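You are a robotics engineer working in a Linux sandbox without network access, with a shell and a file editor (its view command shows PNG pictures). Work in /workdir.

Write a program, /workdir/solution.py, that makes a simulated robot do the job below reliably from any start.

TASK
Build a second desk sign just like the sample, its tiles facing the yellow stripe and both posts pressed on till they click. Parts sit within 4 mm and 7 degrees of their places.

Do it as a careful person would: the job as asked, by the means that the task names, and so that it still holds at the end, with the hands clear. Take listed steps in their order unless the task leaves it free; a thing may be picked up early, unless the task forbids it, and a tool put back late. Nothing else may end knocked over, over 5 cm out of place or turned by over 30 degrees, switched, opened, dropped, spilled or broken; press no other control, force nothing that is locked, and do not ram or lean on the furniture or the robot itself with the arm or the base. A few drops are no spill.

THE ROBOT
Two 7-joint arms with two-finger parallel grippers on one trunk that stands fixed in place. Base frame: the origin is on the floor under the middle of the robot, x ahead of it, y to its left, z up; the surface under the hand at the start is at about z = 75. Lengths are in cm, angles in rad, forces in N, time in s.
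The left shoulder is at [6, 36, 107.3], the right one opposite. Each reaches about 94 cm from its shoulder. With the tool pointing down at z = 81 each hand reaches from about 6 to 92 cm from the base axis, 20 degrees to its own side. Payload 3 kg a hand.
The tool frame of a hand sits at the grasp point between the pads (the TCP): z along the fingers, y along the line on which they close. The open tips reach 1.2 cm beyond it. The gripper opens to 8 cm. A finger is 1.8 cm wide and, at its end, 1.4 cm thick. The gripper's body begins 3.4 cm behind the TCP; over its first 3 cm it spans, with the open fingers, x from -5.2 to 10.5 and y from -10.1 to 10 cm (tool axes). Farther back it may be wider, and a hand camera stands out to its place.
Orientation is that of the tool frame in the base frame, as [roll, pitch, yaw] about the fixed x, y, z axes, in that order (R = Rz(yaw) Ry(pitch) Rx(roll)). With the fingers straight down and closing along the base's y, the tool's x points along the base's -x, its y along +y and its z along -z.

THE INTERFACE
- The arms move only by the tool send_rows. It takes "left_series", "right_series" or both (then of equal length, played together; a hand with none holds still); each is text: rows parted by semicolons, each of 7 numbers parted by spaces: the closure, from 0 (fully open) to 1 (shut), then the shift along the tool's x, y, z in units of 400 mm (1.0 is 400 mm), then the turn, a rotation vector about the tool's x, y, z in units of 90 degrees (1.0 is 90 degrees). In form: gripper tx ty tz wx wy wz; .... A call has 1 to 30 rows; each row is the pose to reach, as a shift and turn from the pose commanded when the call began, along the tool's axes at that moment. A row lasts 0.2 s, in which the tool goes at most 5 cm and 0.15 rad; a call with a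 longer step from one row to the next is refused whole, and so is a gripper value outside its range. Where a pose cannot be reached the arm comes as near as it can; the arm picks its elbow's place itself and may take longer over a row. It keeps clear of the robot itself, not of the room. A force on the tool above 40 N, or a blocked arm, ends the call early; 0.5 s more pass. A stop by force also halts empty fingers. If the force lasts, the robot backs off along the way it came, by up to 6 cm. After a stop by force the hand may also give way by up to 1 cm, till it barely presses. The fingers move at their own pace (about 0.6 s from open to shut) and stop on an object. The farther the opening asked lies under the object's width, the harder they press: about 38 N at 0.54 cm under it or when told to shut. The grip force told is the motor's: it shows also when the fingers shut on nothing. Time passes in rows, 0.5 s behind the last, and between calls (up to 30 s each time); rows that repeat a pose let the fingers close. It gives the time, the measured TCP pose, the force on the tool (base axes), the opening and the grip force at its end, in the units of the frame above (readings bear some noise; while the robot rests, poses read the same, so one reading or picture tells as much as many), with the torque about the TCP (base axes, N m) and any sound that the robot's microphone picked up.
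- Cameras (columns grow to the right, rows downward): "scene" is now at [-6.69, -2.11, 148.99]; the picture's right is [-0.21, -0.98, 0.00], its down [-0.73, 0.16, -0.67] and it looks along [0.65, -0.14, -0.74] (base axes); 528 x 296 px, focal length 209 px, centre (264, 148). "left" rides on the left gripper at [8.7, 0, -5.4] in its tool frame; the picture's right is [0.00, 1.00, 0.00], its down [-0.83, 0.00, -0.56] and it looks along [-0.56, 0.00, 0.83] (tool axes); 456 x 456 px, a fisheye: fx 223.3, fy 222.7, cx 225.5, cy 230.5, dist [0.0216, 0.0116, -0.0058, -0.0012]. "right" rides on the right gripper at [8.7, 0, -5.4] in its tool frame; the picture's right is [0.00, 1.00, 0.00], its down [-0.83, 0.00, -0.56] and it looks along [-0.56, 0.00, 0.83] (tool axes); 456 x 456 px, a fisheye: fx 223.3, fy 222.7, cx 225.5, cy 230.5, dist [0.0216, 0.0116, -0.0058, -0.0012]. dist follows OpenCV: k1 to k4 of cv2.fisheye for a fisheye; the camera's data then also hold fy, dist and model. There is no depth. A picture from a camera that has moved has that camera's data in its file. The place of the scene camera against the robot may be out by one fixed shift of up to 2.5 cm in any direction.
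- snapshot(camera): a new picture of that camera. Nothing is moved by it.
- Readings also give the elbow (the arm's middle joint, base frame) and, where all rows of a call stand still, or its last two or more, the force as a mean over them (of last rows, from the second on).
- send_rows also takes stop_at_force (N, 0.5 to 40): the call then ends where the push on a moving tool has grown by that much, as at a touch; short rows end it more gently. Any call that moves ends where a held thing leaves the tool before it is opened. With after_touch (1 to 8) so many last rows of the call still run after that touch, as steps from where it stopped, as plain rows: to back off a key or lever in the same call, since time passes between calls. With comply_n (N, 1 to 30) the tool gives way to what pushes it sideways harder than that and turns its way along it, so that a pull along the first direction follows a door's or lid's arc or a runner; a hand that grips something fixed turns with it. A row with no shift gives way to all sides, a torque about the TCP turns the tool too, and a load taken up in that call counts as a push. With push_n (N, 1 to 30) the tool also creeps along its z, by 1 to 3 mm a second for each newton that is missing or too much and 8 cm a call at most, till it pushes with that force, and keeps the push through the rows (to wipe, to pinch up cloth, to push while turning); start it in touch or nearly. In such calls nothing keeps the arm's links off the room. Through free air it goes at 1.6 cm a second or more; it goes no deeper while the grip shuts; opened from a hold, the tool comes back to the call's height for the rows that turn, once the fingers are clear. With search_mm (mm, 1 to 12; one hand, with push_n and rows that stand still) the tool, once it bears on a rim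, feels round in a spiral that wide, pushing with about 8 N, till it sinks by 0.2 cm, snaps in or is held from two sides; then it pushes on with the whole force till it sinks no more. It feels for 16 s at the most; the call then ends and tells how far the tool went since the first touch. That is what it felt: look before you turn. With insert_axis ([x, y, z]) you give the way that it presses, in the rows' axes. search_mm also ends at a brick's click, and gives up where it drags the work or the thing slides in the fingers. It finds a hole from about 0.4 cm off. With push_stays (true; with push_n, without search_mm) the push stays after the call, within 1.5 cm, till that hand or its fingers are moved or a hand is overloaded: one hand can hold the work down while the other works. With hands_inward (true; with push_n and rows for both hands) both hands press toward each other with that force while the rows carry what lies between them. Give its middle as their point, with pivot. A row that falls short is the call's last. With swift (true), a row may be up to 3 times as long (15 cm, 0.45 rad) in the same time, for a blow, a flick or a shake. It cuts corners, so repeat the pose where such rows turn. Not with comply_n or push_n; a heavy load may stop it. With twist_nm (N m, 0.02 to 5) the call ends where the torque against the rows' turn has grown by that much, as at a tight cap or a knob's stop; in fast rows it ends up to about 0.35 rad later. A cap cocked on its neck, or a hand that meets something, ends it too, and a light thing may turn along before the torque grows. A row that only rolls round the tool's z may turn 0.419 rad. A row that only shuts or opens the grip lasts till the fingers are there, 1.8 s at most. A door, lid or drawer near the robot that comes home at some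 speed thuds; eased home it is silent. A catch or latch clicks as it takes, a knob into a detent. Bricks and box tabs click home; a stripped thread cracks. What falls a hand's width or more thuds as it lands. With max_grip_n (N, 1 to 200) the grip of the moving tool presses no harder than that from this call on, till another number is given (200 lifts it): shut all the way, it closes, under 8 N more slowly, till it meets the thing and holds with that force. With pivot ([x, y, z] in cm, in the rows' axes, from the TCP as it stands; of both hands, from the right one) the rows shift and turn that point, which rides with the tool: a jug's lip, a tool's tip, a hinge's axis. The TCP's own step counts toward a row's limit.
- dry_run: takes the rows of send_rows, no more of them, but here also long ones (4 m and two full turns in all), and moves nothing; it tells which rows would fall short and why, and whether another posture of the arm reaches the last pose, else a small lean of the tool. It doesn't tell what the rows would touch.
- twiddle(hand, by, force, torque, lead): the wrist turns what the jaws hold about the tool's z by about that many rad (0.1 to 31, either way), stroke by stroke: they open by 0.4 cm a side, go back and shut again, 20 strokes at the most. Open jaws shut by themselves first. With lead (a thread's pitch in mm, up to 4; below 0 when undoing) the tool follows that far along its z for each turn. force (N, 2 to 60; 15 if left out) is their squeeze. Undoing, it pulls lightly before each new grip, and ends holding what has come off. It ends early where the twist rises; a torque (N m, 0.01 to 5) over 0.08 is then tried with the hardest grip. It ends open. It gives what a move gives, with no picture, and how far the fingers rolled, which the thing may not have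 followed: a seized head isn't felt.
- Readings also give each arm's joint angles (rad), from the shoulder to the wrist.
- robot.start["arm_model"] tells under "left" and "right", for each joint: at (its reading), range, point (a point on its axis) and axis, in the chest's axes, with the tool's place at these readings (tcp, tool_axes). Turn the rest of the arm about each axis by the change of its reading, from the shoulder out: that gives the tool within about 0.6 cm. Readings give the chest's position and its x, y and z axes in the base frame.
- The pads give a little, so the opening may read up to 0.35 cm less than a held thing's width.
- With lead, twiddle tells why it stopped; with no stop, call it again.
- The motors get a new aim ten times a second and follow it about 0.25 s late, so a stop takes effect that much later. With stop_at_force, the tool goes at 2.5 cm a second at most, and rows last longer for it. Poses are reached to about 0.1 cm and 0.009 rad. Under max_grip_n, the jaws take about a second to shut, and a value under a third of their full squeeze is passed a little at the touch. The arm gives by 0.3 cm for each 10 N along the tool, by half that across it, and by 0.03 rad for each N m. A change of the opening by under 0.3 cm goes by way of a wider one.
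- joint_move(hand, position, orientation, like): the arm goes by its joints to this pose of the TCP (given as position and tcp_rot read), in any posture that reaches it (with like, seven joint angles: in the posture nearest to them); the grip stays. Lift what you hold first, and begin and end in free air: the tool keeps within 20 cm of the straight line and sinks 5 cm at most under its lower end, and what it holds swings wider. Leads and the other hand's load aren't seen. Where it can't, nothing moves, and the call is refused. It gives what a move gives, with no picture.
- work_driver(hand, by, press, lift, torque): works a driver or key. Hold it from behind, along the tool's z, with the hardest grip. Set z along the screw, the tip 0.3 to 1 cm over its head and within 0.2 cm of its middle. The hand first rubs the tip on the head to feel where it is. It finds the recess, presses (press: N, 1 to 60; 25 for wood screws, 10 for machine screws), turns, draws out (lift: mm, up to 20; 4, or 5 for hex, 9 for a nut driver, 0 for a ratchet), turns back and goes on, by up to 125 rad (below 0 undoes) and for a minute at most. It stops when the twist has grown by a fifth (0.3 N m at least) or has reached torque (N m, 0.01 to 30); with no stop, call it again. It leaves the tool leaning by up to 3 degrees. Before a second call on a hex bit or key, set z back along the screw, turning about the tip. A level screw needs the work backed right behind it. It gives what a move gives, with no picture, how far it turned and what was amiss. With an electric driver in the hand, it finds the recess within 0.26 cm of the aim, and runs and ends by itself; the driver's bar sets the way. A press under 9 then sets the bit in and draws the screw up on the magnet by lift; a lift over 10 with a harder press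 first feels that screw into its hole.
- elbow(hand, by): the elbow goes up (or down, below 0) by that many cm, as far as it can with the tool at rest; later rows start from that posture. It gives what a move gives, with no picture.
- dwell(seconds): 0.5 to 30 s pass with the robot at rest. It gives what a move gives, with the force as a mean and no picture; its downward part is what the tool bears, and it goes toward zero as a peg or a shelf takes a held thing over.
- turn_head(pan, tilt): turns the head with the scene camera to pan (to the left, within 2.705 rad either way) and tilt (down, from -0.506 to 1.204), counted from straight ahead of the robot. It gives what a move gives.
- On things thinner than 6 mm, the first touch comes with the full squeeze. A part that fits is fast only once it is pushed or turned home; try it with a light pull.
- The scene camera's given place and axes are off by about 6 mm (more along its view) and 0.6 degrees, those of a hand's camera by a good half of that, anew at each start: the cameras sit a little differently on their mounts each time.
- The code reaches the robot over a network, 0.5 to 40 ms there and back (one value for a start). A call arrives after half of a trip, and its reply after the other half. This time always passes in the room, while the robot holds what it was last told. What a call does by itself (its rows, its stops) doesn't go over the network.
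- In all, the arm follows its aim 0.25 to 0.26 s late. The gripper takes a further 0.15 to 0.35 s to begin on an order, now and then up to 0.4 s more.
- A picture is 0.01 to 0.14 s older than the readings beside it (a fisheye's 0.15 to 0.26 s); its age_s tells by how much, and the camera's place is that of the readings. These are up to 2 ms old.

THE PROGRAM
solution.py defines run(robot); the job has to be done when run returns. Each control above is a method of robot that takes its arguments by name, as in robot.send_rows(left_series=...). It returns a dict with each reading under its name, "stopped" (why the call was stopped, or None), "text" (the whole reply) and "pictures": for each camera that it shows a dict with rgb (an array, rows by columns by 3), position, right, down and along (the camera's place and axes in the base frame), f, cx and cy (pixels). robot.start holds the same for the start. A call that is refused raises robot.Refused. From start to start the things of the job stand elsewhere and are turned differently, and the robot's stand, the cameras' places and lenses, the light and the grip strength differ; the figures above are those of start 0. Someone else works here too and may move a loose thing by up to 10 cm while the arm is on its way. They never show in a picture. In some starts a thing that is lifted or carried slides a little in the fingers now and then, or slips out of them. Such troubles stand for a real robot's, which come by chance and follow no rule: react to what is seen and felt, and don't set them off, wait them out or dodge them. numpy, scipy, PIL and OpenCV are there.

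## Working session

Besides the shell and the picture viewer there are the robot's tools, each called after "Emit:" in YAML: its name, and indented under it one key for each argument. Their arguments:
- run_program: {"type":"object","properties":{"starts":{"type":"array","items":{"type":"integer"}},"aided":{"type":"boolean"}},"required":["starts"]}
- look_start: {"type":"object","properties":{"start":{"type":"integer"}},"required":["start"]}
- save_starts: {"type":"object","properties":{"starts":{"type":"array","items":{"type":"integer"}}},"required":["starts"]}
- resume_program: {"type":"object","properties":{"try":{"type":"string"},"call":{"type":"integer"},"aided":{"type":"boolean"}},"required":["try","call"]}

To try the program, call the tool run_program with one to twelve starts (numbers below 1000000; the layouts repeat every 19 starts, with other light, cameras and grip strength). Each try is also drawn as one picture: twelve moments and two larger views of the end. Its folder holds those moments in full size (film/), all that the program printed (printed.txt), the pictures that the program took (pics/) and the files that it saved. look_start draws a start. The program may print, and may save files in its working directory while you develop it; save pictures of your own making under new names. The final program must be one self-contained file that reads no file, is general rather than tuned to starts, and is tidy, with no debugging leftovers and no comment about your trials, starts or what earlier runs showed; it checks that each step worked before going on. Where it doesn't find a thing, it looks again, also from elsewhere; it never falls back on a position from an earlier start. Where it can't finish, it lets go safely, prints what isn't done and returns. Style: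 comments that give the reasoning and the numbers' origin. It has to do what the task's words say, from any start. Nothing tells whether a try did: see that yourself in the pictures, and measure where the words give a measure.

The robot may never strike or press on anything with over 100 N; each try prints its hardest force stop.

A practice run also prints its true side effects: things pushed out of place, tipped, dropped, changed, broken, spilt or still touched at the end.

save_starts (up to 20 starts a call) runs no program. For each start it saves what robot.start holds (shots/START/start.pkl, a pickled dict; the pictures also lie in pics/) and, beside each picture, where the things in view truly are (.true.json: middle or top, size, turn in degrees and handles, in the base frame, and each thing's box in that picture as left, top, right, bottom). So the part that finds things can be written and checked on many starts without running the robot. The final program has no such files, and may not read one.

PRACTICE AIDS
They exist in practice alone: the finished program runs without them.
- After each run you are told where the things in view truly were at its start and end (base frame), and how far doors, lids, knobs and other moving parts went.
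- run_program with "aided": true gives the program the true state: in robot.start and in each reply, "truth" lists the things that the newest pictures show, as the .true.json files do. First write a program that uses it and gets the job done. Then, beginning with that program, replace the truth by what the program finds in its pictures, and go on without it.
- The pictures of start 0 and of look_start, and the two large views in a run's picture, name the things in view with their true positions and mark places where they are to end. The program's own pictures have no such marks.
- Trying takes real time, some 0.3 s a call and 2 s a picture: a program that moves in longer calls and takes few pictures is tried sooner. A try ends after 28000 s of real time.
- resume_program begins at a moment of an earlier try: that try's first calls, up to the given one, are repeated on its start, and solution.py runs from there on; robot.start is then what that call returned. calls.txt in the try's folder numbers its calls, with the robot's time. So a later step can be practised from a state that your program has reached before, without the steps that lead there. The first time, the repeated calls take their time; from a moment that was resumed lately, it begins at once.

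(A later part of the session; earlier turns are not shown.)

```bash
cd /workdir/dev; cat m0_doc.py m1_core.py m2_view.py
```

```text
"""Builds a second desk sign like the sample."""

import copy
import itertools

import cv2
import numpy as np
from scipy import ndimage
from scipy.optimize import linear_sum_assignment
from scipy.spatial.transform import Rotation

EX, EY, EZ = np.eye(3)
FLAT = np.array([1.0, 1.0, 0.0])


class Trouble(Exception):
    """A step did not work out; the caller may look again and retry."""


class Jam(Trouble):
    """A part came to a stop above its seat."""


# --------------------------------------------------------------------------
# Rigid frames (cm, rad)
# --------------------------------------------------------------------------

def turn(vector):
    """Rotation matrix of a rotation vector."""
    return cv2.Rodrigues(np.asarray(vector, float))[0]


def turn_of(matrix):
    """Rotation vector of a rotation matrix."""
    return Rotation.from_matrix(matrix).as_rotvec()


def righting(up):
    """The shortest rotation that makes a direction point up."""
    axis = np.cross(up, EZ)
    return turn(unit(axis) * np.arctan2(np.linalg.norm(axis), up[2]))


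def wrap(angle):
    return (angle + np.pi) % (2 * np.pi) - np.pi


def unit(v):
    return v / (np.linalg.norm(v, axis=-1, keepdims=True) + 1e-12)


def heading(yaw):
    return np.array([np.cos(yaw), np.sin(yaw), 0.0])


def bearing(v):
    return np.arctan2(v[1], v[0])


def first(pair):
    return pair[0]


def gap(a, b):
    """Horizontal distance of two points."""
    return np.hypot(a[0] - b[0], a[1] - b[1])


class Pose:
    """A frame: origin p, axes in the columns of R."""

    def __init__(self, p, R=np.eye(3)):
        self.p, self.R = np.array(p, float), np.array(R, float)

    @staticmethod
    def level(p, yaw):
        return Pose(p, turn(yaw * EZ))

    @property
    def yaw(self):
        return bearing(self.R[:, 0])

    def out(self, points):
        """Points of this frame in the outer frame."""
        return np.asarray(points, float) @ self.R.T + self.p

    def into(self, points):
        return (np.asarray(points, float) - self.p) @ self.R

    def __mul__(self, other):
        return Pose(self.out(other.p), self.R @ other.R)

    def inverse(self):
        return Pose(-self.p @ self.R, self.R.T)

    def nudged(self, six):
        """Shifted and turned along its own axes."""
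        return self * Pose(six[:3], turn(six[3:]))


class Stance(Pose):
    """A tool pose. At yaw 0, pitch 0 the fingers point down and the camera looks along the
    base's x; a positive pitch, about the closing line, raises the camera's side."""

    def __init__(self, p, yaw, pitch=0.0):
        super().__init__(p, turn(yaw * EZ) @ np.diag([-1.0, 1.0, -1.0]) @ turn(pitch * EY))
        self.facing, self.pitch = yaw, pitch

    @staticmethod
    def of(pose):
        """The stance nearest a pose whose closing line is about level."""
        yaw = bearing(pose.R[:, 1]) - np.pi / 2
        return Stance(pose.p, yaw, np.arctan2(-pose.R[:, 2] @ heading(yaw), -pose.R[2, 2]))

    def moved(self, by):
        return Stance(self.p + by, self.facing, self.pitch)

    def toward(self, other, share):
        return Stance(self.p + share * (other.p - self.p), self.facing + share * (other.facing - self.facing),
                      self.pitch + share * (other.pitch - self.pitch))

    def at_height(self, z):
        return self.moved((z - self.p[2]) * EZ)


# --------------------------------------------------------------------------
# Pictures of the hand cameras
# --------------------------------------------------------------------------

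DESK = 75.0

# The cameras' nominal mount in the tool frame, from the robot's description.
MOUNT = Pose([8.66, 0.0, -5.37], turn(turn_of([[0, -0.8268, -0.5625], [1, 0, 0], [0, -0.5625, 0.8268]])))


def aimed_at(point, facing, distance, dip):
    """The stance whose camera looks at a point from a distance, `dip` below the level. With the
    fingers straight down the camera dips by 0.974 rad."""
    camera = Stance(0 * EZ, facing, dip - 0.974) * MOUNT
    return Stance(point - camera.out(distance * EZ), facing, dip - 0.974)


def corners(low, high):
    return np.array([[x, y, z] for x in (low[0], high[0]) for y in (low[1], high[1]) for z in (low[2], high[2])])


def pick_up(image, uv):
    """Bilinear samples of an image at pixel positions of any shape."""
    flat = np.asarray(uv, np.float32).reshape(-1, 2)
    wide = np.resize(flat, ((len(flat) + 999) // 1000, 1000, 2)) if len(flat) else np.zeros((1, 1000, 2), np.float32)
    values = cv2.remap(image, wide, None, cv2.INTER_LINEAR, borderMode=cv2.BORDER_CONSTANT)
    return values.reshape(-1, *image.shape[2:])[:len(flat)].reshape(np.shape(uv)[:-1] + image.shape[2:])


class View:
    """A fisheye picture and where it was taken. The camera's place comes from the tool's
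    reading, the mount and the hand's calibration, which may improve after the picture."""

    def __init__(self, picture, hand):
        self.hand, self.tool = hand, hand.measured()
        self.focal = np.array([picture["f"], picture["fy"]])
        self.centre = np.array([picture["cx"], picture["cy"]])
        self.dist = picture["dist"]

        # The hand's own body and fingers, as they show in its pictures (a fingertip moves
        # 10 px for each cm of opening), and the dark corners of the fisheye.
        row, column = np.indices(picture["rgb"].shape[:2])
        aside, tips = np.abs(column - self.centre[0]), 10 * hand.read("opening")
        fingers = (row > 286) & (aside > tips - 14) & (aside < tips + 50 + np.maximum(0, row - 315))
        free = ~fingers & (row < 378 - aside ** 2 / 1100) & (np.hypot(aside, row - self.centre[1]) < 248)
        self.free = cv2.erode(np.pad(free[1:-1, 1:-1], 1).astype(np.float32), np.ones((3, 3)))

        # Colours count relative to the grey desk, which undoes brightness and colour cast.
        # It makes up most of the grey pixels below the camera, or 55 cm out where the camera is
        # nearer to the robot than that, and the floor is darker. Grey is the hue of the hand's body.
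        rgb = cv2.GaussianBlur(picture["rgb"].astype(np.float32), (0, 0), 0.7)
        eye = self.camera.p
        around = [max(eye[0], 55), eye[1], DESK] + (eye[2] - DESK) * np.mgrid[-1:1:40j, -1:1:40j, 0:1].reshape(3, -1).T
        uv = self.project(around)
        seen = pick_up(rgb, uv[self.sees(uv)])
        hue = seen / np.maximum(np.median(rgb[405:440, 170:290], axis=(0, 1)), 1)
        grey = seen[hue.min(1) >= 0.78 * hue.max(1)]
        grey = grey if len(grey) > 50 else rgb[free]
        desk = grey[np.argsort(grey.sum(1))[len(grey) * 5 // 10:len(grey) * 8 // 10]].mean(0)
        self.rgb = rgb / np.maximum(desk, 1)
        red, green, blue = (self.rgb[..., i].copy() for i in range(3))
        # Each of these is high inside the things that it is named for.
        self.shades = {"yellow": np.minimum(red, 1.15 * green) - blue, "dark": 1 - red, "metal": green}
        # Posts and tiles show at 0.2 to 0.4; shaded wood is redder, the blue dispenser bluer.
        self.black = ((red + 1.2 * (red - blue) < 0.55) & (blue < 0.65)).astype(np.float32)

    @property
    def camera(self):
        return (self.tool * MOUNT).nudged(self.hand.camera_fix)

    def project(self, points, camera=None):
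        q = (camera or self.camera).into(points)
        off = np.hypot(q[..., 0], q[..., 1]) + 1e-9
        angle = np.arctan2(off, q[..., 2])
        # The lens's polynomial holds inside the picture only; beyond it the angle is kept.
        a2, (k1, k2, k3, k4) = np.minimum(angle, 1.3) ** 2, self.dist
        bent = angle * (1 + a2 * (k1 + a2 * (k2 + a2 * (k3 + a2 * k4))))
        return q[..., :2] * (bent / off)[..., None] * self.focal + self.centre

    def without(self, points):
        """The same view with a convex body, such as the hand's load, masked out."""
        shadow = np.zeros(self.free.shape, np.uint8)
        for uv in self.project(points):
            cv2.circle(shadow, tuple(np.rint(uv).astype(int).tolist()), 7, 1, -1)
        if shadow.any():
            cv2.fillConvexPoly(shadow, cv2.convexHull(cv2.findNonZero(shadow)), 1)
        view = copy.copy(self)
        view.free = self.free * (shadow == 0)
        return view

    def sees(self, uv):
        return pick_up(self.free, uv) > 0.99

    def sample(self, image, points):
        """An image's values where the points show, and which of the points are in sight."""
        uv = self.project(points)
        return pick_up(image, uv), self.sees(uv)


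def mean_over(views, image_of, points, least=1):
    """The mean of what the views show at the points; NaN where too few of them see a point."""
    total, count = np.zeros((2, *np.shape(points)[:-1]))
    for view in views:
        values, seen = view.sample(image_of(view), points)
        total, count = total + values * seen, count + seen
    return np.where(count >= least, total / np.maximum(count, 1), np.nan)


class Plan:
    """A level grid over a part of the desk."""

    def __init__(self, low, high, cell):
        self.low, self.cell = np.array(low[:2], float), cell
        self.xy = np.stack(np.meshgrid(*(np.arange(low[i], high[i], cell) for i in (0, 1)), indexing="ij"), -1)
        self.shape = self.xy.shape[:2]

    def at(self, z):
        return np.dstack([self.xy, np.full(self.shape, z)])

    def cells(self, points):
        index = np.rint((np.asarray(points)[..., :2] - self.low) / self.cell).astype(int)
        return tuple(np.clip(index[..., i], 0, self.shape[i] - 1) for i in (0, 1))


# All that the two arms can work on, and a hand's width more.
WORK_LOW, WORK_HIGH = (28, -62), (108, 60)


# --------------------------------------------------------------------------
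# Fitting a part's outline to pictures
# --------------------------------------------------------------------------

class Outline:
    """Edges of a part as one eye sees them: points along each, running clockwise in the
    picture round the part. `shade` names the picture in which they show."""

    def __init__(self, shade, lines, spacing=0.4):
        self.shade = shade
        self.points, self.along, self.line = [], [], []
        for i, (a, b) in enumerate(np.array(lines, float)):
            n = max(1, round(np.linalg.norm(b - a) / spacing))
            self.points += [a + (b - a) * (k + 0.5) / n for k in range(n)]
            self.along += [unit(b - a)] * n
            self.line += [i] * n
        self.points, self.along, self.line = np.array(self.points), np.array(self.along), np.array(self.line)


def loop(points):
    return list(zip(points, np.roll(points, -1, axis=0)))


def ring(centre, radius, n=16):
    """A level circle, clockwise from above."""
    return np.array([centre + radius * heading(-2 * np.pi * k / n) for k in range(n)])


def silhouette(vertices, eye):
    """The rim of a convex body around the origin."""
    ahead = unit(-eye)
    right = unit(np.cross(ahead, EZ if abs(ahead[2]) < 0.9 else EX))
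    rays = vertices - eye
    flat = np.c_[rays @ right, rays @ np.cross(ahead, right)] / np.maximum(rays @ ahead, 0.1)[:, None]
    return loop(vertices[cv2.convexHull(flat.astype(np.float32), returnPoints=False).ravel()])


# The least rise of a shade from pixel to pixel that counts as an edge: well above the
# grain, and a quarter of what the blurriest camera shows at such an edge.
EDGE = {"yellow": 0.05, "dark": 0.04, "metal": 0.02}


def find_edges(view, pose, outline, reach):
    """Look across an outline, `reach` px to either side, for the edge in the picture.
    Returns the normals, the edges' places along them, their offsets and their weights."""
    uv = view.project(pose.out(outline.points))
    run = unit(view.project(pose.out(outline.points + 0.02 * outline.along)) - uv)
    normal = np.c_[run[:, 1], -run[:, 0]]
    steps = np.arange(-reach - 1, reach + 1.1, 0.5)
    values = pick_up(view.shades[outline.shade], uv[:, None] + steps[:, None] * normal[:, None])
    fall, steps = values[:, :-2] - values[:, 2:], steps[1:-1]
    if outline.shade == "metal":
        # Metal mirrors the room and may be lighter or darker than what lies behind it.
        fall = np.abs(fall)
    left, middle, right = fall[:, :-2], fall[:, 1:-1], fall[:, 2:]
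    peaks = (middle >= left) & (middle > right) & (middle > EDGE[outline.shade])
    merit = peaks * np.sqrt(np.abs(middle)) / (1 + (steps[1:-1] / reach) ** 2)
    best = np.arange(len(uv)), merit.argmax(1)
    offset = steps[1:-1][best[1]] + 0.25 * (right - left)[best] / np.maximum((2 * middle - left - right)[best], 1e-6)
    seen = view.sees(uv + reach * normal) & view.sees(uv - reach * normal)
    weight = seen * peaks[best] * np.minimum(1, middle[best] / (3 * EDGE[outline.shade]))
    offset = np.where(weight > 0, offset, reach)
    return normal, (uv * normal).sum(1) + offset, np.where(seen, offset, np.nan), weight


def fit(views, pose, outlines, freedom, reaches=(6, 4, 2.5, 1.5), hand=None):
    """Move a pose till the part's outlines lie on the edges in all views. `freedom` holds the
    expected errors along and about the part's axes. With a hand, its camera is fitted too."""
    scale = np.r_[freedom, [] if hand is None else [0.5] * 3 + [0.008] * 3]
    x = np.r_[np.zeros(6), [] if hand is None else hand.camera_fix]
    moving = np.flatnonzero(scale)

    def places(x, found):
        at = pose.nudged(x[:6])
        return np.concatenate([(view.project(at.out(points), (view.tool * MOUNT).nudged(x[6:]) if view.hand is hand
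                                             else camera) * normal).sum(1) for view, camera, points, normal in found])

    for reach in reaches:
        at, found, targets, weights = pose.nudged(x[:6]), [], [], []
        for view in views:
            for outline in outlines(at.into(view.camera.p)):
                normal, target, _, weight = find_edges(view, at, outline, reach)
                found.append((view, view.camera, outline.points, normal))
                targets.append(target)
                weights.append(weight)
        targets, weights = np.concatenate(targets), np.concatenate(weights)
        start = places(x, found)
        J = np.array([places(x + 0.01 * scale[i] * np.eye(len(x))[i], found) - start for i in moving]).T / 0.01
        step = np.zeros(len(moving))
        for softness in (1.0, 0.5, 0.3, 0.25):
            # Edges far from the rest belong to something else and lose their say.
            say = weights / (1 + ((targets - start - J @ step) / (softness * reach)) ** 2) ** 2
            step = np.linalg.solve((J.T * say) @ J + np.eye(len(moving)),
                                   (J.T * say) @ (targets - start) - x[moving] / scale[moving])
        x[moving] += step * scale[moving]
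        if hand is not None:
            hand.camera_fix = x[6:].copy()
    return pose.nudged(x[:6])


def support(views, pose, outlines):
    """The share of the visible outline that lies within a pixel of an edge."""
    offsets = np.concatenate([[np.nan]] + [find_edges(view, pose, outline, 2.0)[2]
                                           for view in views for outline in outlines(pose.into(view.camera.p))])
    seen = ~np.isnan(offsets)
    return np.sum(np.abs(offsets[seen]) < 1.0) / max(seen.sum(), 20)
```

```bash
cd /workdir/dev; cat m3_hand.py m4_find.py
```

```text
# --------------------------------------------------------------------------
# One arm
# --------------------------------------------------------------------------

HIGH = DESK + 28  # above everything on the desk, the screen included
# Where the left hand waits: clear of the work, and so far out that its upper arm leans forward.
REST = np.array([65, 50, HIGH])


class Hand:
    """Moves one arm and keeps track of the pose that was last commanded."""

    def __init__(self, robot, name):
        self.robot, self.name = robot, name
        self.side = 1 if name == "left" else -1
        self.model = {k: np.array(v) for k, v in robot.start["arm_model"][name].items()}
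        self.chest = np.array(robot.start["chest position"])
        self.shoulder = self.chest + self.model["point"][0]
        self.reply = robot.start
        self.closure, self.ordered, self.load, self.parked = 0.0, 0.0, None, False
        self.sounds, self.knocks, self.short, self.slacks = [], [], False, {}
        self.camera_fix = np.zeros(6)
        self.aim = self.measured()
        now = Stance.of(self.aim)
        self.stance = Stance(now.p, self.near_yaw(now.p, now.facing), now.pitch)

    def read(self, what):
        return self.reply[f"{self.name}_{what}"]

    def force(self):
        return np.array(self.read("contact_force"))

    def measured(self):
        return Pose(self.read("position"), Rotation.from_euler("xyz", self.read("tcp_rot")).as_matrix())

    def easy_yaw(self, p):
        """The yaw that puts the last joint in the middle of its range."""
        return bearing(p - self.shoulder) - 0.78 * self.side

    def near_yaw(self, p, yaw):
        """The yaw, by whole turns, that lies within the last joint's range."""
        return self.easy_yaw(p) + wrap(yaw - self.easy_yaw(p))

    def forward(self, q):
        """Tool pose, joint points and joint axes at the joint angles q."""
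        frame, points, axes = Pose(self.chest), [], []
        for point, axis, change in zip(self.model["point"], self.model["axis"], q - self.model["at"]):
            points.append(frame.out(point))
            axes.append(frame.R @ axis)
            R = turn(axis * change)
            frame = frame * Pose(point - R @ point, R)
        return frame * Pose(self.model["tcp"], self.model["tool_axes"].T), np.array(points), np.array(axes)

    def posture(self, stance):
        """Joint angles for a stance, by damped Newton steps from a posture with the elbow up."""
        azimuth = bearing(stance.p - self.shoulder)
        yaw = self.near_yaw(stance.p, stance.facing)
        q = np.array([-self.side * azimuth, 0.4, 0.0, 1.8, 0.0, 0.95, self.side * (yaw - azimuth)])
        for _ in range(30):
            tool, points, axes = self.forward(q)
            # Lengths count in units of 30 cm, so that they weigh about as much as angles.
            miss = np.r_[(stance.p - tool.p) / 30, turn_of(stance.R @ tool.R.T)]
            if np.linalg.norm(miss) < 2e-3:
                return q
            J = np.vstack([np.cross(axes, tool.p - points).T / 30, axes.T])
            J[:, 2] *= 0.2
            step = J.T @ np.linalg.solve(J @ J.T + 1e-3 * np.eye(6), miss)
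            step[2] *= 0.2
            q = q + step / max(1.0, np.abs(step).max() / 0.5)
        return None

    def slack(self, stance):
        """How freely the arm takes a stance: the least distance of a joint from its stop or of
        the elbow from being straight, which it is at 0.47 (rad); below 0 if it can't."""
        key = (*np.rint(2 * stance.p), round(30 * wrap(stance.facing)), round(50 * stance.pitch))
        if key not in self.slacks:
            # The wrist, 20.7 cm behind the TCP, gets 81 cm from the shoulder at most. Each hand is
            # 20 cm wide, and the other one is at rest.
            wrist, other = stance.out(-20.7 * EZ), REST * [1, -self.side, 1]
            free = np.linalg.norm(wrist - self.shoulder) < 81.5 and min(gap(wrist, other), gap(stance.p, other)) > 26
            q, (low, high) = self.posture(stance) if free else None, self.model["range"].T
            self.slacks[key] = -1.0 if q is None else min((q - low).min(), (high - q).min(), q[3] - 0.47)
        return self.slacks[key]

    @property
    def twisted(self):
        """When the upper arm passes through the vertical, the shoulder may come out half a turn
        round, next to its stop."""
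        return abs(self.read("joint angles")[2]) > 1.2

    def untwist(self):
        self.reply = self.robot.joint_move(hand=self.name, position=self.read("position"), orientation=self.read("tcp_rot"),
                                           like=self.posture(self.stance).tolist())
        self.anchor()

    def reaches(self, stance, spare=0.15):
        return self.slack(stance) > spare

    def within_reach(self, stance):
        """The nearest stance that the arm takes freely, drawn toward the shoulder or turned toward
        the middle of the wrist's range (1 rad counts as 15 cm); None if that doesn't help."""
        inward = unit((self.shoulder - stance.p) * FLAT)
        easing = np.sign(wrap(self.easy_yaw(stance.p) - stance.facing))
        changes = sorted(itertools.product(np.arange(0, 30, 1.5), (0, 0.2, 0.5, 1)), key=lambda c: c[0] + 15 * c[1])
        stances = (Stance(stance.p + d * inward, stance.facing + a * easing, stance.pitch) for d, a in changes)
        return next(filter(self.reaches, stances), None)

    def play(self, poses, **options):
        """Send tool poses as rows, in the units of send_rows."""
        rows, self.parked, self.ordered = [], False, self.closure
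        for pose in poses:
            step = self.aim.inverse() * pose
            rows.append(" ".join(f"{v:.6f}" for v in [self.closure, *step.p / 40, *turn_of(step.R) / (np.pi / 2)]))
        self.reply = self.robot.send_rows(**{f"{self.name}_series": ";".join(rows)}, **options)
        self.sounds.append(self.reply.get("heard") or "")
        self.short = any("out of reach" in key for key in self.reply)
        # After a stop the command lies where the tool got to.
        self.aim = self.measured() if self.reply["stopped"] or self.short else poses[-1]
        now = Stance.of(self.aim)
        self.stance = Stance(now.p, self.stance.facing + wrap(now.facing - self.stance.facing), now.pitch)
        if self.load and self.closure == 1 and (self.read("opening") < 0.3 or self.told("left the tool")):
            grip, self.load = self.load, None
            part = grip.part
            part.pose, part.score = self.aim * grip.held, 0.0
            raise Trouble(f"the {part.kind} slipped out of the {self.name} hand")

    def told(self, words):
        return words in (self.reply["stopped"] or "")

    def move(self, goal, pace=4.0, guard=None):
        """Go straight to a stance, `pace` cm a row at most. With a guard (N) it ends at a
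        touch and returns True; without one, a stop is trouble."""
        start = Stance(self.aim.p, self.stance.facing, self.stance.pitch)
        goal = Stance(goal.p, self.near_yaw(goal.p, goal.facing), goal.pitch)
        rows = max(np.linalg.norm(goal.p - start.p) / pace, np.hypot(goal.facing - start.facing, goal.pitch - start.pitch) / 0.13)
        # Free moves start and end softly (top speed 1.5 times the mean) and rest for two rows,
        # which brings the tool within 0.5 mm and lets the late picture catch up.
        share = np.linspace(0, 1, max(1, int(np.ceil(rows * (1.0 if guard else 1.5)))) + 1)[1:]
        if not guard:
            share = np.r_[share ** 2 * (3 - 2 * share), 1, 1]
        path = [start.toward(goal, t) for t in share]
        while path:
            # A call takes 30 rows; less than half a turn keeps its rotation vectors unambiguous.
            part = [s for s in path[:30] if abs(s.facing - self.stance.facing) < 2.6]
            path = path[len(part):]
            self.play(part, **({"stop_at_force": guard} if guard else {}))
            if self.told("left the tool"):
                # The report of a loss that the fingers' opening has told already.
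                return self.move(goal, pace, guard)
            if guard and self.told("as was asked"):
                return True
            if self.reply["stopped"] or self.short:
                self.knocks += [self.stance] * (not self.short)
                raise Trouble(f"the {self.name} arm was stopped: {self.reply['stopped'] or 'out of reach'}")
        return False

    def shift(self, by, **options):
        return self.move(self.stance.moved(by), **options)

    def set_opening(self, width, **options):
        """Open or shut the fingers (cm) and return the opening that they came to."""
        self.closure = float(np.clip(1 - width / 8, 0, 1))
        self.play([self.aim], **options)
        return self.read("opening")

    def anchor(self):
        """At rest in free air, take the reading for the command: the next move then makes up
        for what the arm sags or lags."""
        self.aim = self.measured()

    def settle(self, goal):
        """Go to a stance and correct what is left, down to the noise of the readings."""
        for _ in range(3):
            self.move(goal)
            self.anchor()
            if np.linalg.norm(self.aim.p - goal.p) < 0.05:
                break

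    def look(self):
        self.anchor()
        picture = self.robot.snapshot(camera=self.name)["pictures"][self.name]
        return View(picture, self)


# --------------------------------------------------------------------------
# The foot. Its frame lies on the desk under its middle: x along the slot, to the right
# for one who reads the sign, and y away from the stripe.
# --------------------------------------------------------------------------

STRIPE = np.array([0.0, -2.17, 1.0])
STUD_X = 9.9
LEVEL_FREEDOM = np.array([2.0, 2.0, 0.0, 0.0, 0.0, 0.1])


def stripe_outlines(eye):
    lines = loop(STRIPE + np.array([[-9.98, 0.68, 0], [9.98, 0.68, 0], [9.98, -0.68, 0], [-9.98, -0.68, 0]]))
    # From behind, the ridge hides the stripe's inner edge. The short ends get more points.
    hidden = eye[1] > -1.2 + 0.2 * (eye[2] - 2)
    return [Outline("yellow", lines[2:3] if hidden else lines[::2], 0.6), Outline("yellow", lines[1::2], 0.25)]


def find_stripes(views):
    """Poses of the feet whose yellow stripes (20 x 1.4 cm) show at nearly full length."""
    plan, guesses = Plan(WORK_LOW, WORK_HIGH, 0.2), []
    for view in views:
        # The stripe's yellow is about 0.85, that of wood 0.4.
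        yellow, seen = view.sample(view.shades["yellow"], plan.at(DESK + 1))
        yellow = seen & (yellow > 0.55)
        labels, count = ndimage.label(yellow)
        for i in range(count):
            xy = plan.xy[labels == i + 1]
            if len(xy) < 60:
                continue
            # Lettering cuts the stripe in two, so take in all the yellow on this piece's line.
            for _ in range(2):
                way = np.linalg.svd(xy - xy.mean(0), full_matrices=False)[2][0]
                off = plan.xy[yellow] - xy.mean(0)
                xy = plan.xy[yellow][(np.abs(off @ way) < 16) & (np.abs(off @ [way[1], -way[0]]) < 1.1)]
            along = xy @ way
            if 17 < np.ptp(along) < 22 and 0.4 < len(xy) * plan.cell ** 2 / np.ptp(along) < 1.9:
                middle = xy.mean(0) + way * ((along.min() + along.max()) / 2 - along.mean())
                guesses.append((abs(np.ptp(along) - 20) + gap(view.camera.p, middle) / 20, middle, bearing(way)))
    feet = []
    for _, middle, yaw in sorted(guesses, key=first):
        if all(gap(foot.out(STRIPE), middle) > 4 for foot in feet):
            sides = either_side(Pose.level([*middle, DESK + 1], yaw) * Pose(-STRIPE))
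            feet.append(max(sides, key=lambda foot: ridge_evidence(views, foot)))
    return feet


def either_side(foot):
    """The two feet that would have their stripe in the same place."""
    return foot, foot * Pose.level(2 * STRIPE * FLAT, np.pi)


def turned_like(foot, before):
    """A foot that was only pushed aside still faces about the same way."""
    return max(either_side(foot), key=lambda side: side.R[:, 0] @ before.R[:, 0])


def ridge_evidence(views, foot):
    """How much lengthwise pattern there is where this pose has the ridge, its slot and any
    tiles; on the stripe's other side there is plain desk."""
    x, y = np.meshgrid(np.arange(-8.5, 9), np.arange(-0.9, 1.6, 0.1), indexing="ij")
    points, evidence = foot.out(np.dstack([x, y, 0 * x + 2])), []
    for view in views:
        values, seen = view.sample(view.shades["metal"], points)
        if seen.all(1).sum() > 6 and gap(view.camera.p, foot.p) < 32:
            across = np.median(values[seen.all(1)], axis=0)
            evidence.append(min(np.abs(np.diff(across)).sum(), 1.0) + 2 * max(0, 0.6 - across.mean()))
    return np.mean(evidence or [0])


def tiles_stand_in(views, foot):
    """How dark the four tile places of a foot look (0 for desk, 0.7 for tiles)."""
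    x, z = np.meshgrid(np.arange(-8.5, 9), [2.8, 4.0, 5.2])
    points = foot.out(np.dstack([x, 0 * x, z]))
    facing = [view for view in views if abs(unit(foot.into(view.camera.p))[1]) > 0.35]
    return np.nanmean(np.r_[mean_over(facing or views, lambda view: view.shades["dark"], points).ravel(), 0])


# --------------------------------------------------------------------------
# Posts and tiles: dark convex bodies. A post's frame is in the middle of its black body,
# z toward the pin. A tile's is in its middle, with the foot's axes once it is in place.
# --------------------------------------------------------------------------

HALF = {"post": np.array([0.8, 0.8, 1.8]), "tile": np.array([2.2, 0.4, 2.8]), "rail": np.array([11.2, 1.1, 0.8])}
BODY = {"post": np.r_[ring(1.8 * EZ, 0.8), ring(-1.8 * EZ, 0.8)], "tile": corners(-HALF["tile"], HALF["tile"]),
        "rail": corners(-HALF["rail"], HALF["rail"]), "foot": corners((-11.2, -3.2, 0), (11.2, 3.2, 1))}
BOARD = 1.2  # the height of the post board, and of the tile holder's floor

# Points that must look dark: on a tile, those clear of its print and of the holder's slot.
CORE = {"post": np.array([[x, y, z] for x, y in ((0.4, 0), (-0.4, 0), (0, 0.4), (0, -0.4)) for z in (-1.3, 0, 1.3)]),
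        "tile": np.array([[x, 0, z] for x in (-1.8, 1.8) for z in (-1.4, 0, 1.2, 2.3)] + [[-0.6, 0, 2.3], [0.6, 0, 2.3]])}
RIM = {"post": np.r_[ring(EZ, 1.5, 6), ring(-EZ, 1.5, 6), [2.9 * EZ, -2.9 * EZ]],
       "tile": np.array([[x, y, z] for x in (-1.5, 1.5) for y in (-1.2, 1.2) for z in (-1, 2)]
                        + [[x, 0, z] for x in (-2.9, 2.9) for z in (-1, 0.5, 2)] + [[x, 0, 3.5] for x in (-1.5, 1.5)])}


class Part:
    def __init__(self, kind, pose, score=1.0):
        self.kind, self.pose, self.score = kind, pose, score
        self.print_ = self.seat = None  # for a tile: its print, and the seat that this calls for

    @property
    def upright(self):
        return self.pose.R[2, 2] > 0.97

    @property
    def bottom(self):
        return self.pose.out(BODY[self.kind])[:, 2].min()

    def resting(self, floor=0.0):
        """The pose on a level floor, with that side down which is most nearly down now."""
        up = self.pose.R[:, np.abs(self.pose.R[2]).argmax()]
        R = righting(up * np.sign(up[2])) @ self.pose.R
        return Pose(self.pose.p * FLAT + (DESK + floor - (BODY[self.kind] @ R[2]).min()) * EZ, R)

    def fit_at_rest(self, views, freedom, reaches):
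        """Fit the pose. Height and tilt are what pictures tell worst, so a part that rests on the
        desk or the board within 3.5 mm is taken to do so exactly."""
        def at_rest():
            body = BODY[self.kind]
            return next((pose for pose in (self.resting(0), self.resting(BOARD))
                         if np.abs(pose.out(body) - self.pose.out(body))[:, 2].max() < 0.35), None)

        # A post or a tile that stands cannot lean.
        if self.kind == "rail" or not (self.upright and at_rest()):
            self.pose, reaches = fit(views, self.pose, self.outlines, freedom, reaches), reaches[-2:]
        pose = at_rest()
        if pose:
            up = np.abs(pose.R[2]).round()
            self.pose = fit(views, pose, self.outlines, np.r_[1 - up, max(freedom[3:]) * up], reaches)

    def overlaps(self, other):
        """Whether two dark parts would share their space, so that only one of them is real."""
        return any((np.abs(a.pose.into(b.pose.out(CORE[b.kind]))) < HALF[a.kind] + 0.25).all(1).any()
                   or np.linalg.norm(a.pose.p - b.pose.p) < 1.4 for a, b in ((self, other), (other, self)))

    def outlines(self, eye):
        if self.kind == "tile" and self.upright and 0.5 < self.bottom - DESK < 1.7:
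            # It stands in a slot, which hides its lowest centimetre.
            lines = silhouette(np.maximum(BODY["tile"], [-9, -9, -1.6]), eye)
            return [Outline("dark", [(a, b) for a, b in lines if max(a[2], b[2]) > 0])]
        return [Outline("dark", silhouette(BODY[self.kind], eye))]

    def refine(self, views, reaches=(6, 4, 2.5, 1.5)):
        """Fit the pose anew; the score tells how well the outline and the dark inside agree."""
        views = nearest(views, self.pose.p, 6)
        if len(views) < 2:
            self.score = 0.0
            return self
        self.fit_at_rest(views, [1, 1, 1, 0.25, 0.25, 0.25], reaches)
        inside = np.nan_to_num(mean_over(views, lambda view: view.black, self.pose.out(CORE[self.kind]))).mean()
        self.score = support(views, self.pose, self.outlines) * min(1, inside / 0.8) ** 2
        self.score *= 1 if -0.35 < self.bottom - DESK < 2.5 else 0.5
        return self


def nearest(views, point, count):
    """The closest views that have a point in sight."""
    showing = [view for view in views if view.sees(view.project(point))]
    return sorted(showing, key=lambda view: np.linalg.norm(view.camera.p - point))[:count]


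# How a part may rest: its axes, the height of what it rests on, and into how many steps half
# a turn about the vertical is parted for the first guess. One that fell may lean on something.
ON_SIDE = turn(np.pi / 2 * EY)
IN_HOLDER = [(np.eye(3), BOARD, 24)]
RESTS = {"post": [(R, floor, count) for R, count in ((np.eye(3), 1), (turn(np.pi / 2 * EX), 8)) for floor in (0, BOARD)],
         "tile": IN_HOLDER + [(np.eye(3), 0, 24), (ON_SIDE, 0, 24)] + [(turn(np.pi / 2 * EX), floor, 12) for floor in (0, BOARD, 2.2)]}
LEANING = {kind: [(turn(np.radians(tilt) * EX) @ R, floor, 12) for tilt in (30, 65, 115, 150) for R in edges for floor in (0, BOARD)]
           for kind, edges in (("post", [np.eye(3)]), ("tile", [np.eye(3), ON_SIDE]))}


def find_dark_parts(views, kind, rests, low, high, allowed):
    """Posts or tiles in a region, the best first. Space that looks dark from all sides gives
    first guesses; each is then fitted to the pictures and must earn its score there."""
    plan, levels = Plan(low, high, 0.3), np.arange(DESK - 1.2, DESK + 8.5, 0.4)
    hull = np.array([np.nan_to_num(mean_over(views, lambda view: view.black, plan.at(z), 2)) if z > DESK
                     else np.zeros(plan.shape) for z in levels]) ** 2
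    seeds = plan.at(0)[(hull.max(0) > 0.5) & allowed(plan.xy)]

    def darkness(points):
        level = np.clip(np.rint((points[:, 2] - levels[0]) / 0.4).astype(int), 0, len(levels) - 1)
        return hull[(level, *plan.cells(seeds[:, None] + points))].mean(1)

    guesses = []
    for R, floor, count in rests:
        rest = Pose((DESK + floor + np.abs(R[2]) @ HALF[kind]) * EZ, R)
        poses = [Pose.level(0 * EZ, yaw) * rest for yaw in np.arange(count) * np.pi / count]
        merit = np.array([darkness(pose.out(CORE[kind])) - 0.7 * darkness(pose.out(RIM[kind])) for pose in poses])
        taken = []
        for i in np.argsort(-merit.max(0)):
            if merit[:, i].max() < 0.3:
                break
            if all(gap(seeds[i], other) > 1.5 for other in taken):
                taken.append(seeds[i])
                guesses.append((merit[:, i].max(), Pose(seeds[i]) * poses[merit[:, i].argmax()]))
    guesses.sort(key=first, reverse=True)
    parts = []
    for part in sorted((Part(kind, pose).refine(views) for _, pose in guesses[:80]), key=lambda part: -part.score):
        if part.score > 0.3 and not any(part.overlaps(other) for other in parts):
            parts.append(part)
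    return parts


def pin_up(views, post):
    """Turn a lying post's frame so that z points at the end with the pin. The middle of that end
    shows the light pin (0.4 or more), the middle of the other one a black hole (0.2)."""
    lightness = {1: [], -1: []}
    for view in nearest(views, post.pose.p, 6):
        eye = unit(post.pose.into(view.camera.p))
        end = 1 if eye[2] > 0 else -1
        # Points on the axis that have the end face behind them. Wood in front of it is reddish.
        out = 1.8 + np.linspace(0, 0.5, 5) * min(1.5, abs(eye[2]) / np.hypot(*eye[:2]))
        red, green, _ = view.sample(view.rgb, post.pose.out(end * out[:, None] * EZ))[0].T
        if abs(eye[2]) > 0.25 and (red - green).max() < 0.07:
            lightness[end].append(green.max())
    if np.median(lightness[-1] or [0.38]) > np.median(lightness[1] or [0.38]):
        post.pose = post.pose.nudged([0, 0, 0, np.pi, 0, 0])
    return lightness


# --------------------------------------------------------------------------
# The print on the tiles
# --------------------------------------------------------------------------

PLACES = (-6.75, -2.25, 2.25, 6.75)  # along the 18 cm slot
SEATED = 3.8                         # height of a tile's middle in the foot

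# A grid over the print, 1 mm fine, from the underline to above the figures.
FACE = np.array([[[x, -0.4, z] for x in np.arange(-20, 21) / 10] for z in np.arange(22, -21, -1) / 10])
HALF_TURNS = [Pose(0 * EZ, turn(np.pi * axis)) for axis in (0 * EZ, EZ, EY, EX)]


def faces(views, pose):
    """The front of a tile as the two views that resolve it best show it. White and yellow
    print are both light in red."""
    shown = []
    for view in views:
        uv = view.project(pose.out(FACE))
        if pose.into(view.camera.p)[1] < -2 and view.sees(uv[8:]).all():
            stretch = np.linalg.svd([uv[0, -1] - uv[0, 0], uv[-1, 0] - uv[0, 0]])[1][1]
            shown.append((stretch, cv2.GaussianBlur(1 - pick_up(view.shades["dark"], uv), (0, 0), 1.0)))
    shown.sort(key=first, reverse=True)
    return [face for stretch, face in shown[:2] if stretch > max(10, 0.7 * shown[0][0])]


def likeness(these, those, top):
    """The best correlation of two sets of faces, allowing a shift of 3 mm. Rows above `top`
    are left out."""
    return max([cv2.matchTemplate(a[top - 3:], b[top:-3, 3:-3], cv2.TM_CCOEFF_NORMED).max()
                for a in these for b in those if a.std() > 0.04] or [0])


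def facing_front(views, pose, print_, top=3):
    """Of the four ways to lay a frame in a tile, the one that shows this print upright."""
    scored = [(likeness(faces(views, pose * flip), print_, top), pose * flip) for flip in HALF_TURNS]
    return max(scored, key=first)


def match_tiles(views, sample, tiles):
    """The tile for each place of the sample, from left to right, and how well it matches. The
    chosen tiles' frames are turned to have the print in front."""
    # The sample's rail hides its tiles from 1 cm above their middle (row 12) upward.
    prints = [faces(views, sample * Pose([x, 0, SEATED])) for x in PLACES]
    scores = np.array([[[likeness(faces(views, tile.pose * flip), print_, 12) for flip in HALF_TURNS[:2]]
                        for tile in tiles] for print_ in prints])
    matches = []
    for place, i in zip(*linear_sum_assignment(-scores.max(2))):
        tiles[i].pose = tiles[i].pose * HALF_TURNS[scores[place, i].argmax()]
        matches.append((tiles[i], scores[place, i].max()))
    return matches


# --------------------------------------------------------------------------
# The rail. Its frame is in its middle, x along it, z along its two holes.
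# --------------------------------------------------------------------------

class Rail(Part):
    def __init__(self, pose):
        super().__init__("rail", pose)

    def outlines(self, eye):
        """The long edges, the short ones and the holes of the faces that are turned to the eye."""
        half, lines = HALF["rail"], [[], [], []]
        for a, b in ((a, b) for a in BODY["rail"] for b in BODY["rail"] if np.sum(a != b) == 1 and np.all(a <= b)):
            # A face seen at a grazing angle is too narrow to show two edges.
            if np.any((a == b) & (eye * np.sign(a) - half > 0.15 * np.linalg.norm(eye - (a + b) / 2 * [0, 1, 1]))):
                lines[int(a[0] == b[0])].append((a, b))
        top = np.sign(eye[2])
        for x in (-STUD_X, STUD_X):
            hole = np.array([x, 0, top * half[2]])
            if top * unit(eye - hole)[2] > 0.3:
                lines[2] += loop(ring(hole, 0.4, 12)[::int(top)])
        return [Outline(shade, group, spacing)
                for shade, group, spacing in zip(("metal", "metal", "dark"), lines, (0.8, 0.3, 1)) if group]

    def refine(self, views, reaches=(5, 3, 2, 1.5)):
        views = nearest(views, self.pose.p, 6)
        if len(views) < 2:
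            self.score = 0.0
            return self
        self.fit_at_rest(views, [1, 1, 1, 0.02, 0.08, 0.08], reaches)
        # The ends and the holes tell the rail from other long edges, so each group counts alike.
        groups = [support(views, self.pose, lambda eye: self.outlines(eye)[i:i + 1]) for i in range(3)]
        # It may lie on anything up to the sign's tiles, whose top is at 6.6 cm.
        self.score = np.mean(groups) * (1 if -0.35 < self.bottom - DESK < 7 else 0.5)
        return self


def groove_evidence(views, pose):
    """Lengthwise bands on the rail's +z face, in the view that faces it best. The groove makes
    them; the plain face only shades off evenly."""
    x, y = np.meshgrid(np.arange(-8, 8.1, 0.5), np.linspace(-0.8, 0.8, 17), indexing="ij")
    points, best = pose.out(np.dstack([x, y, 0 * x + HALF["rail"][2]])), (0, None)
    for view in views:
        values, seen = view.sample(view.shades["metal"], points)
        eye = pose.into(view.camera.p)
        if seen.all(1).sum() > 12:
            across = np.median(values[seen.all(1)], axis=0)
            bands = np.std(across - np.polyval(np.polyfit(y[0], across, 2), y[0])) / across.mean()
            best = max(best, (eye[2] / (eye @ eye), bands), key=first)
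    return best[1]


def find_rails(views, low, high, allowed):
    """Rails in a region, the best first. A guess is two long parallel edges with grey between."""
    plan, guesses = Plan(low, high, 0.2), []
    for top in (1.6, 2.3, 2.9, 3.6):
        points, edges, grey, count = plan.at(DESK + top), 0, 0, 0
        for view in views:
            rgb, seen = view.sample(view.rgb, points)
            seen = seen & (np.linalg.norm(points - view.camera.p, axis=-1) < 48)
            slope = np.gradient(rgb[..., 1])
            # With its angle doubled, a slope points the same way whichever side is lighter.
            slope = (slope[0] + 1j * slope[1]) ** 2
            edges = edges + seen * slope / (np.abs(slope) + 0.025 ** 2)
            grey = grey + seen * ((np.ptp(rgb, axis=-1) < 0.2) & (rgb[..., 1] > 0.5))
            count = count + seen
        edges, grey = edges / (count + 1), grey / np.maximum(count, 1) * allowed(plan.xy)
        size = int(np.hypot(*plan.shape))
        for yaw in np.radians(np.arange(0, 180, 2)):
            # Look at the plan turned so that this direction runs down its rows.
            M = turn(yaw * EZ)[1::-1, 1::-1]
            M = np.c_[M, np.array(plan.shape[::-1]) / 2 - M @ [size / 2, size / 2]]
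            layers = np.dstack([(-edges * np.exp(-2j * yaw)).real, grey]).astype(np.float32)
            layers = cv2.blur(cv2.warpAffine(layers, M, (size, size), flags=cv2.WARP_INVERSE_MAP + cv2.INTER_LINEAR), (1, 111))
            for reach, R in ((5.5, np.eye(3)), (4, turn(np.pi / 2 * EX))):
                rim = [np.roll(layers[..., 0], -int(np.floor(k * reach)), axis=1) for k in (1, -1)]
                merit = (np.minimum(*rim) + 0.25 * sum(rim)) * layers[..., 1] ** 2
                z = DESK + top - np.abs(R[2]) @ HALF["rail"]
                # The best two of each direction, as the foot or a board may run the same way.
                for _ in range(2 * int(z > DESK + 0.7)):
                    row, column = np.unravel_index(merit.argmax(), merit.shape)
                    xy = plan.low + plan.cell * (M @ [column, row, 1])[::-1]
                    guesses.append((merit.max(), Pose.level([*xy, z], yaw) * Pose(0 * EZ, R)))
                    merit[max(0, row - 80):row + 80, max(0, column - 15):column + 15] = 0
    tried = []
    for _, pose in sorted(guesses, key=first, reverse=True):
        if len(tried) < 36 and sum(gap(pose.p, other.p) < 4 for other in tried) < 10:
            tried.append(pose)
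    return sorted((Rail(pose).refine(views) for pose in tried), key=lambda rail: -rail.score)
```

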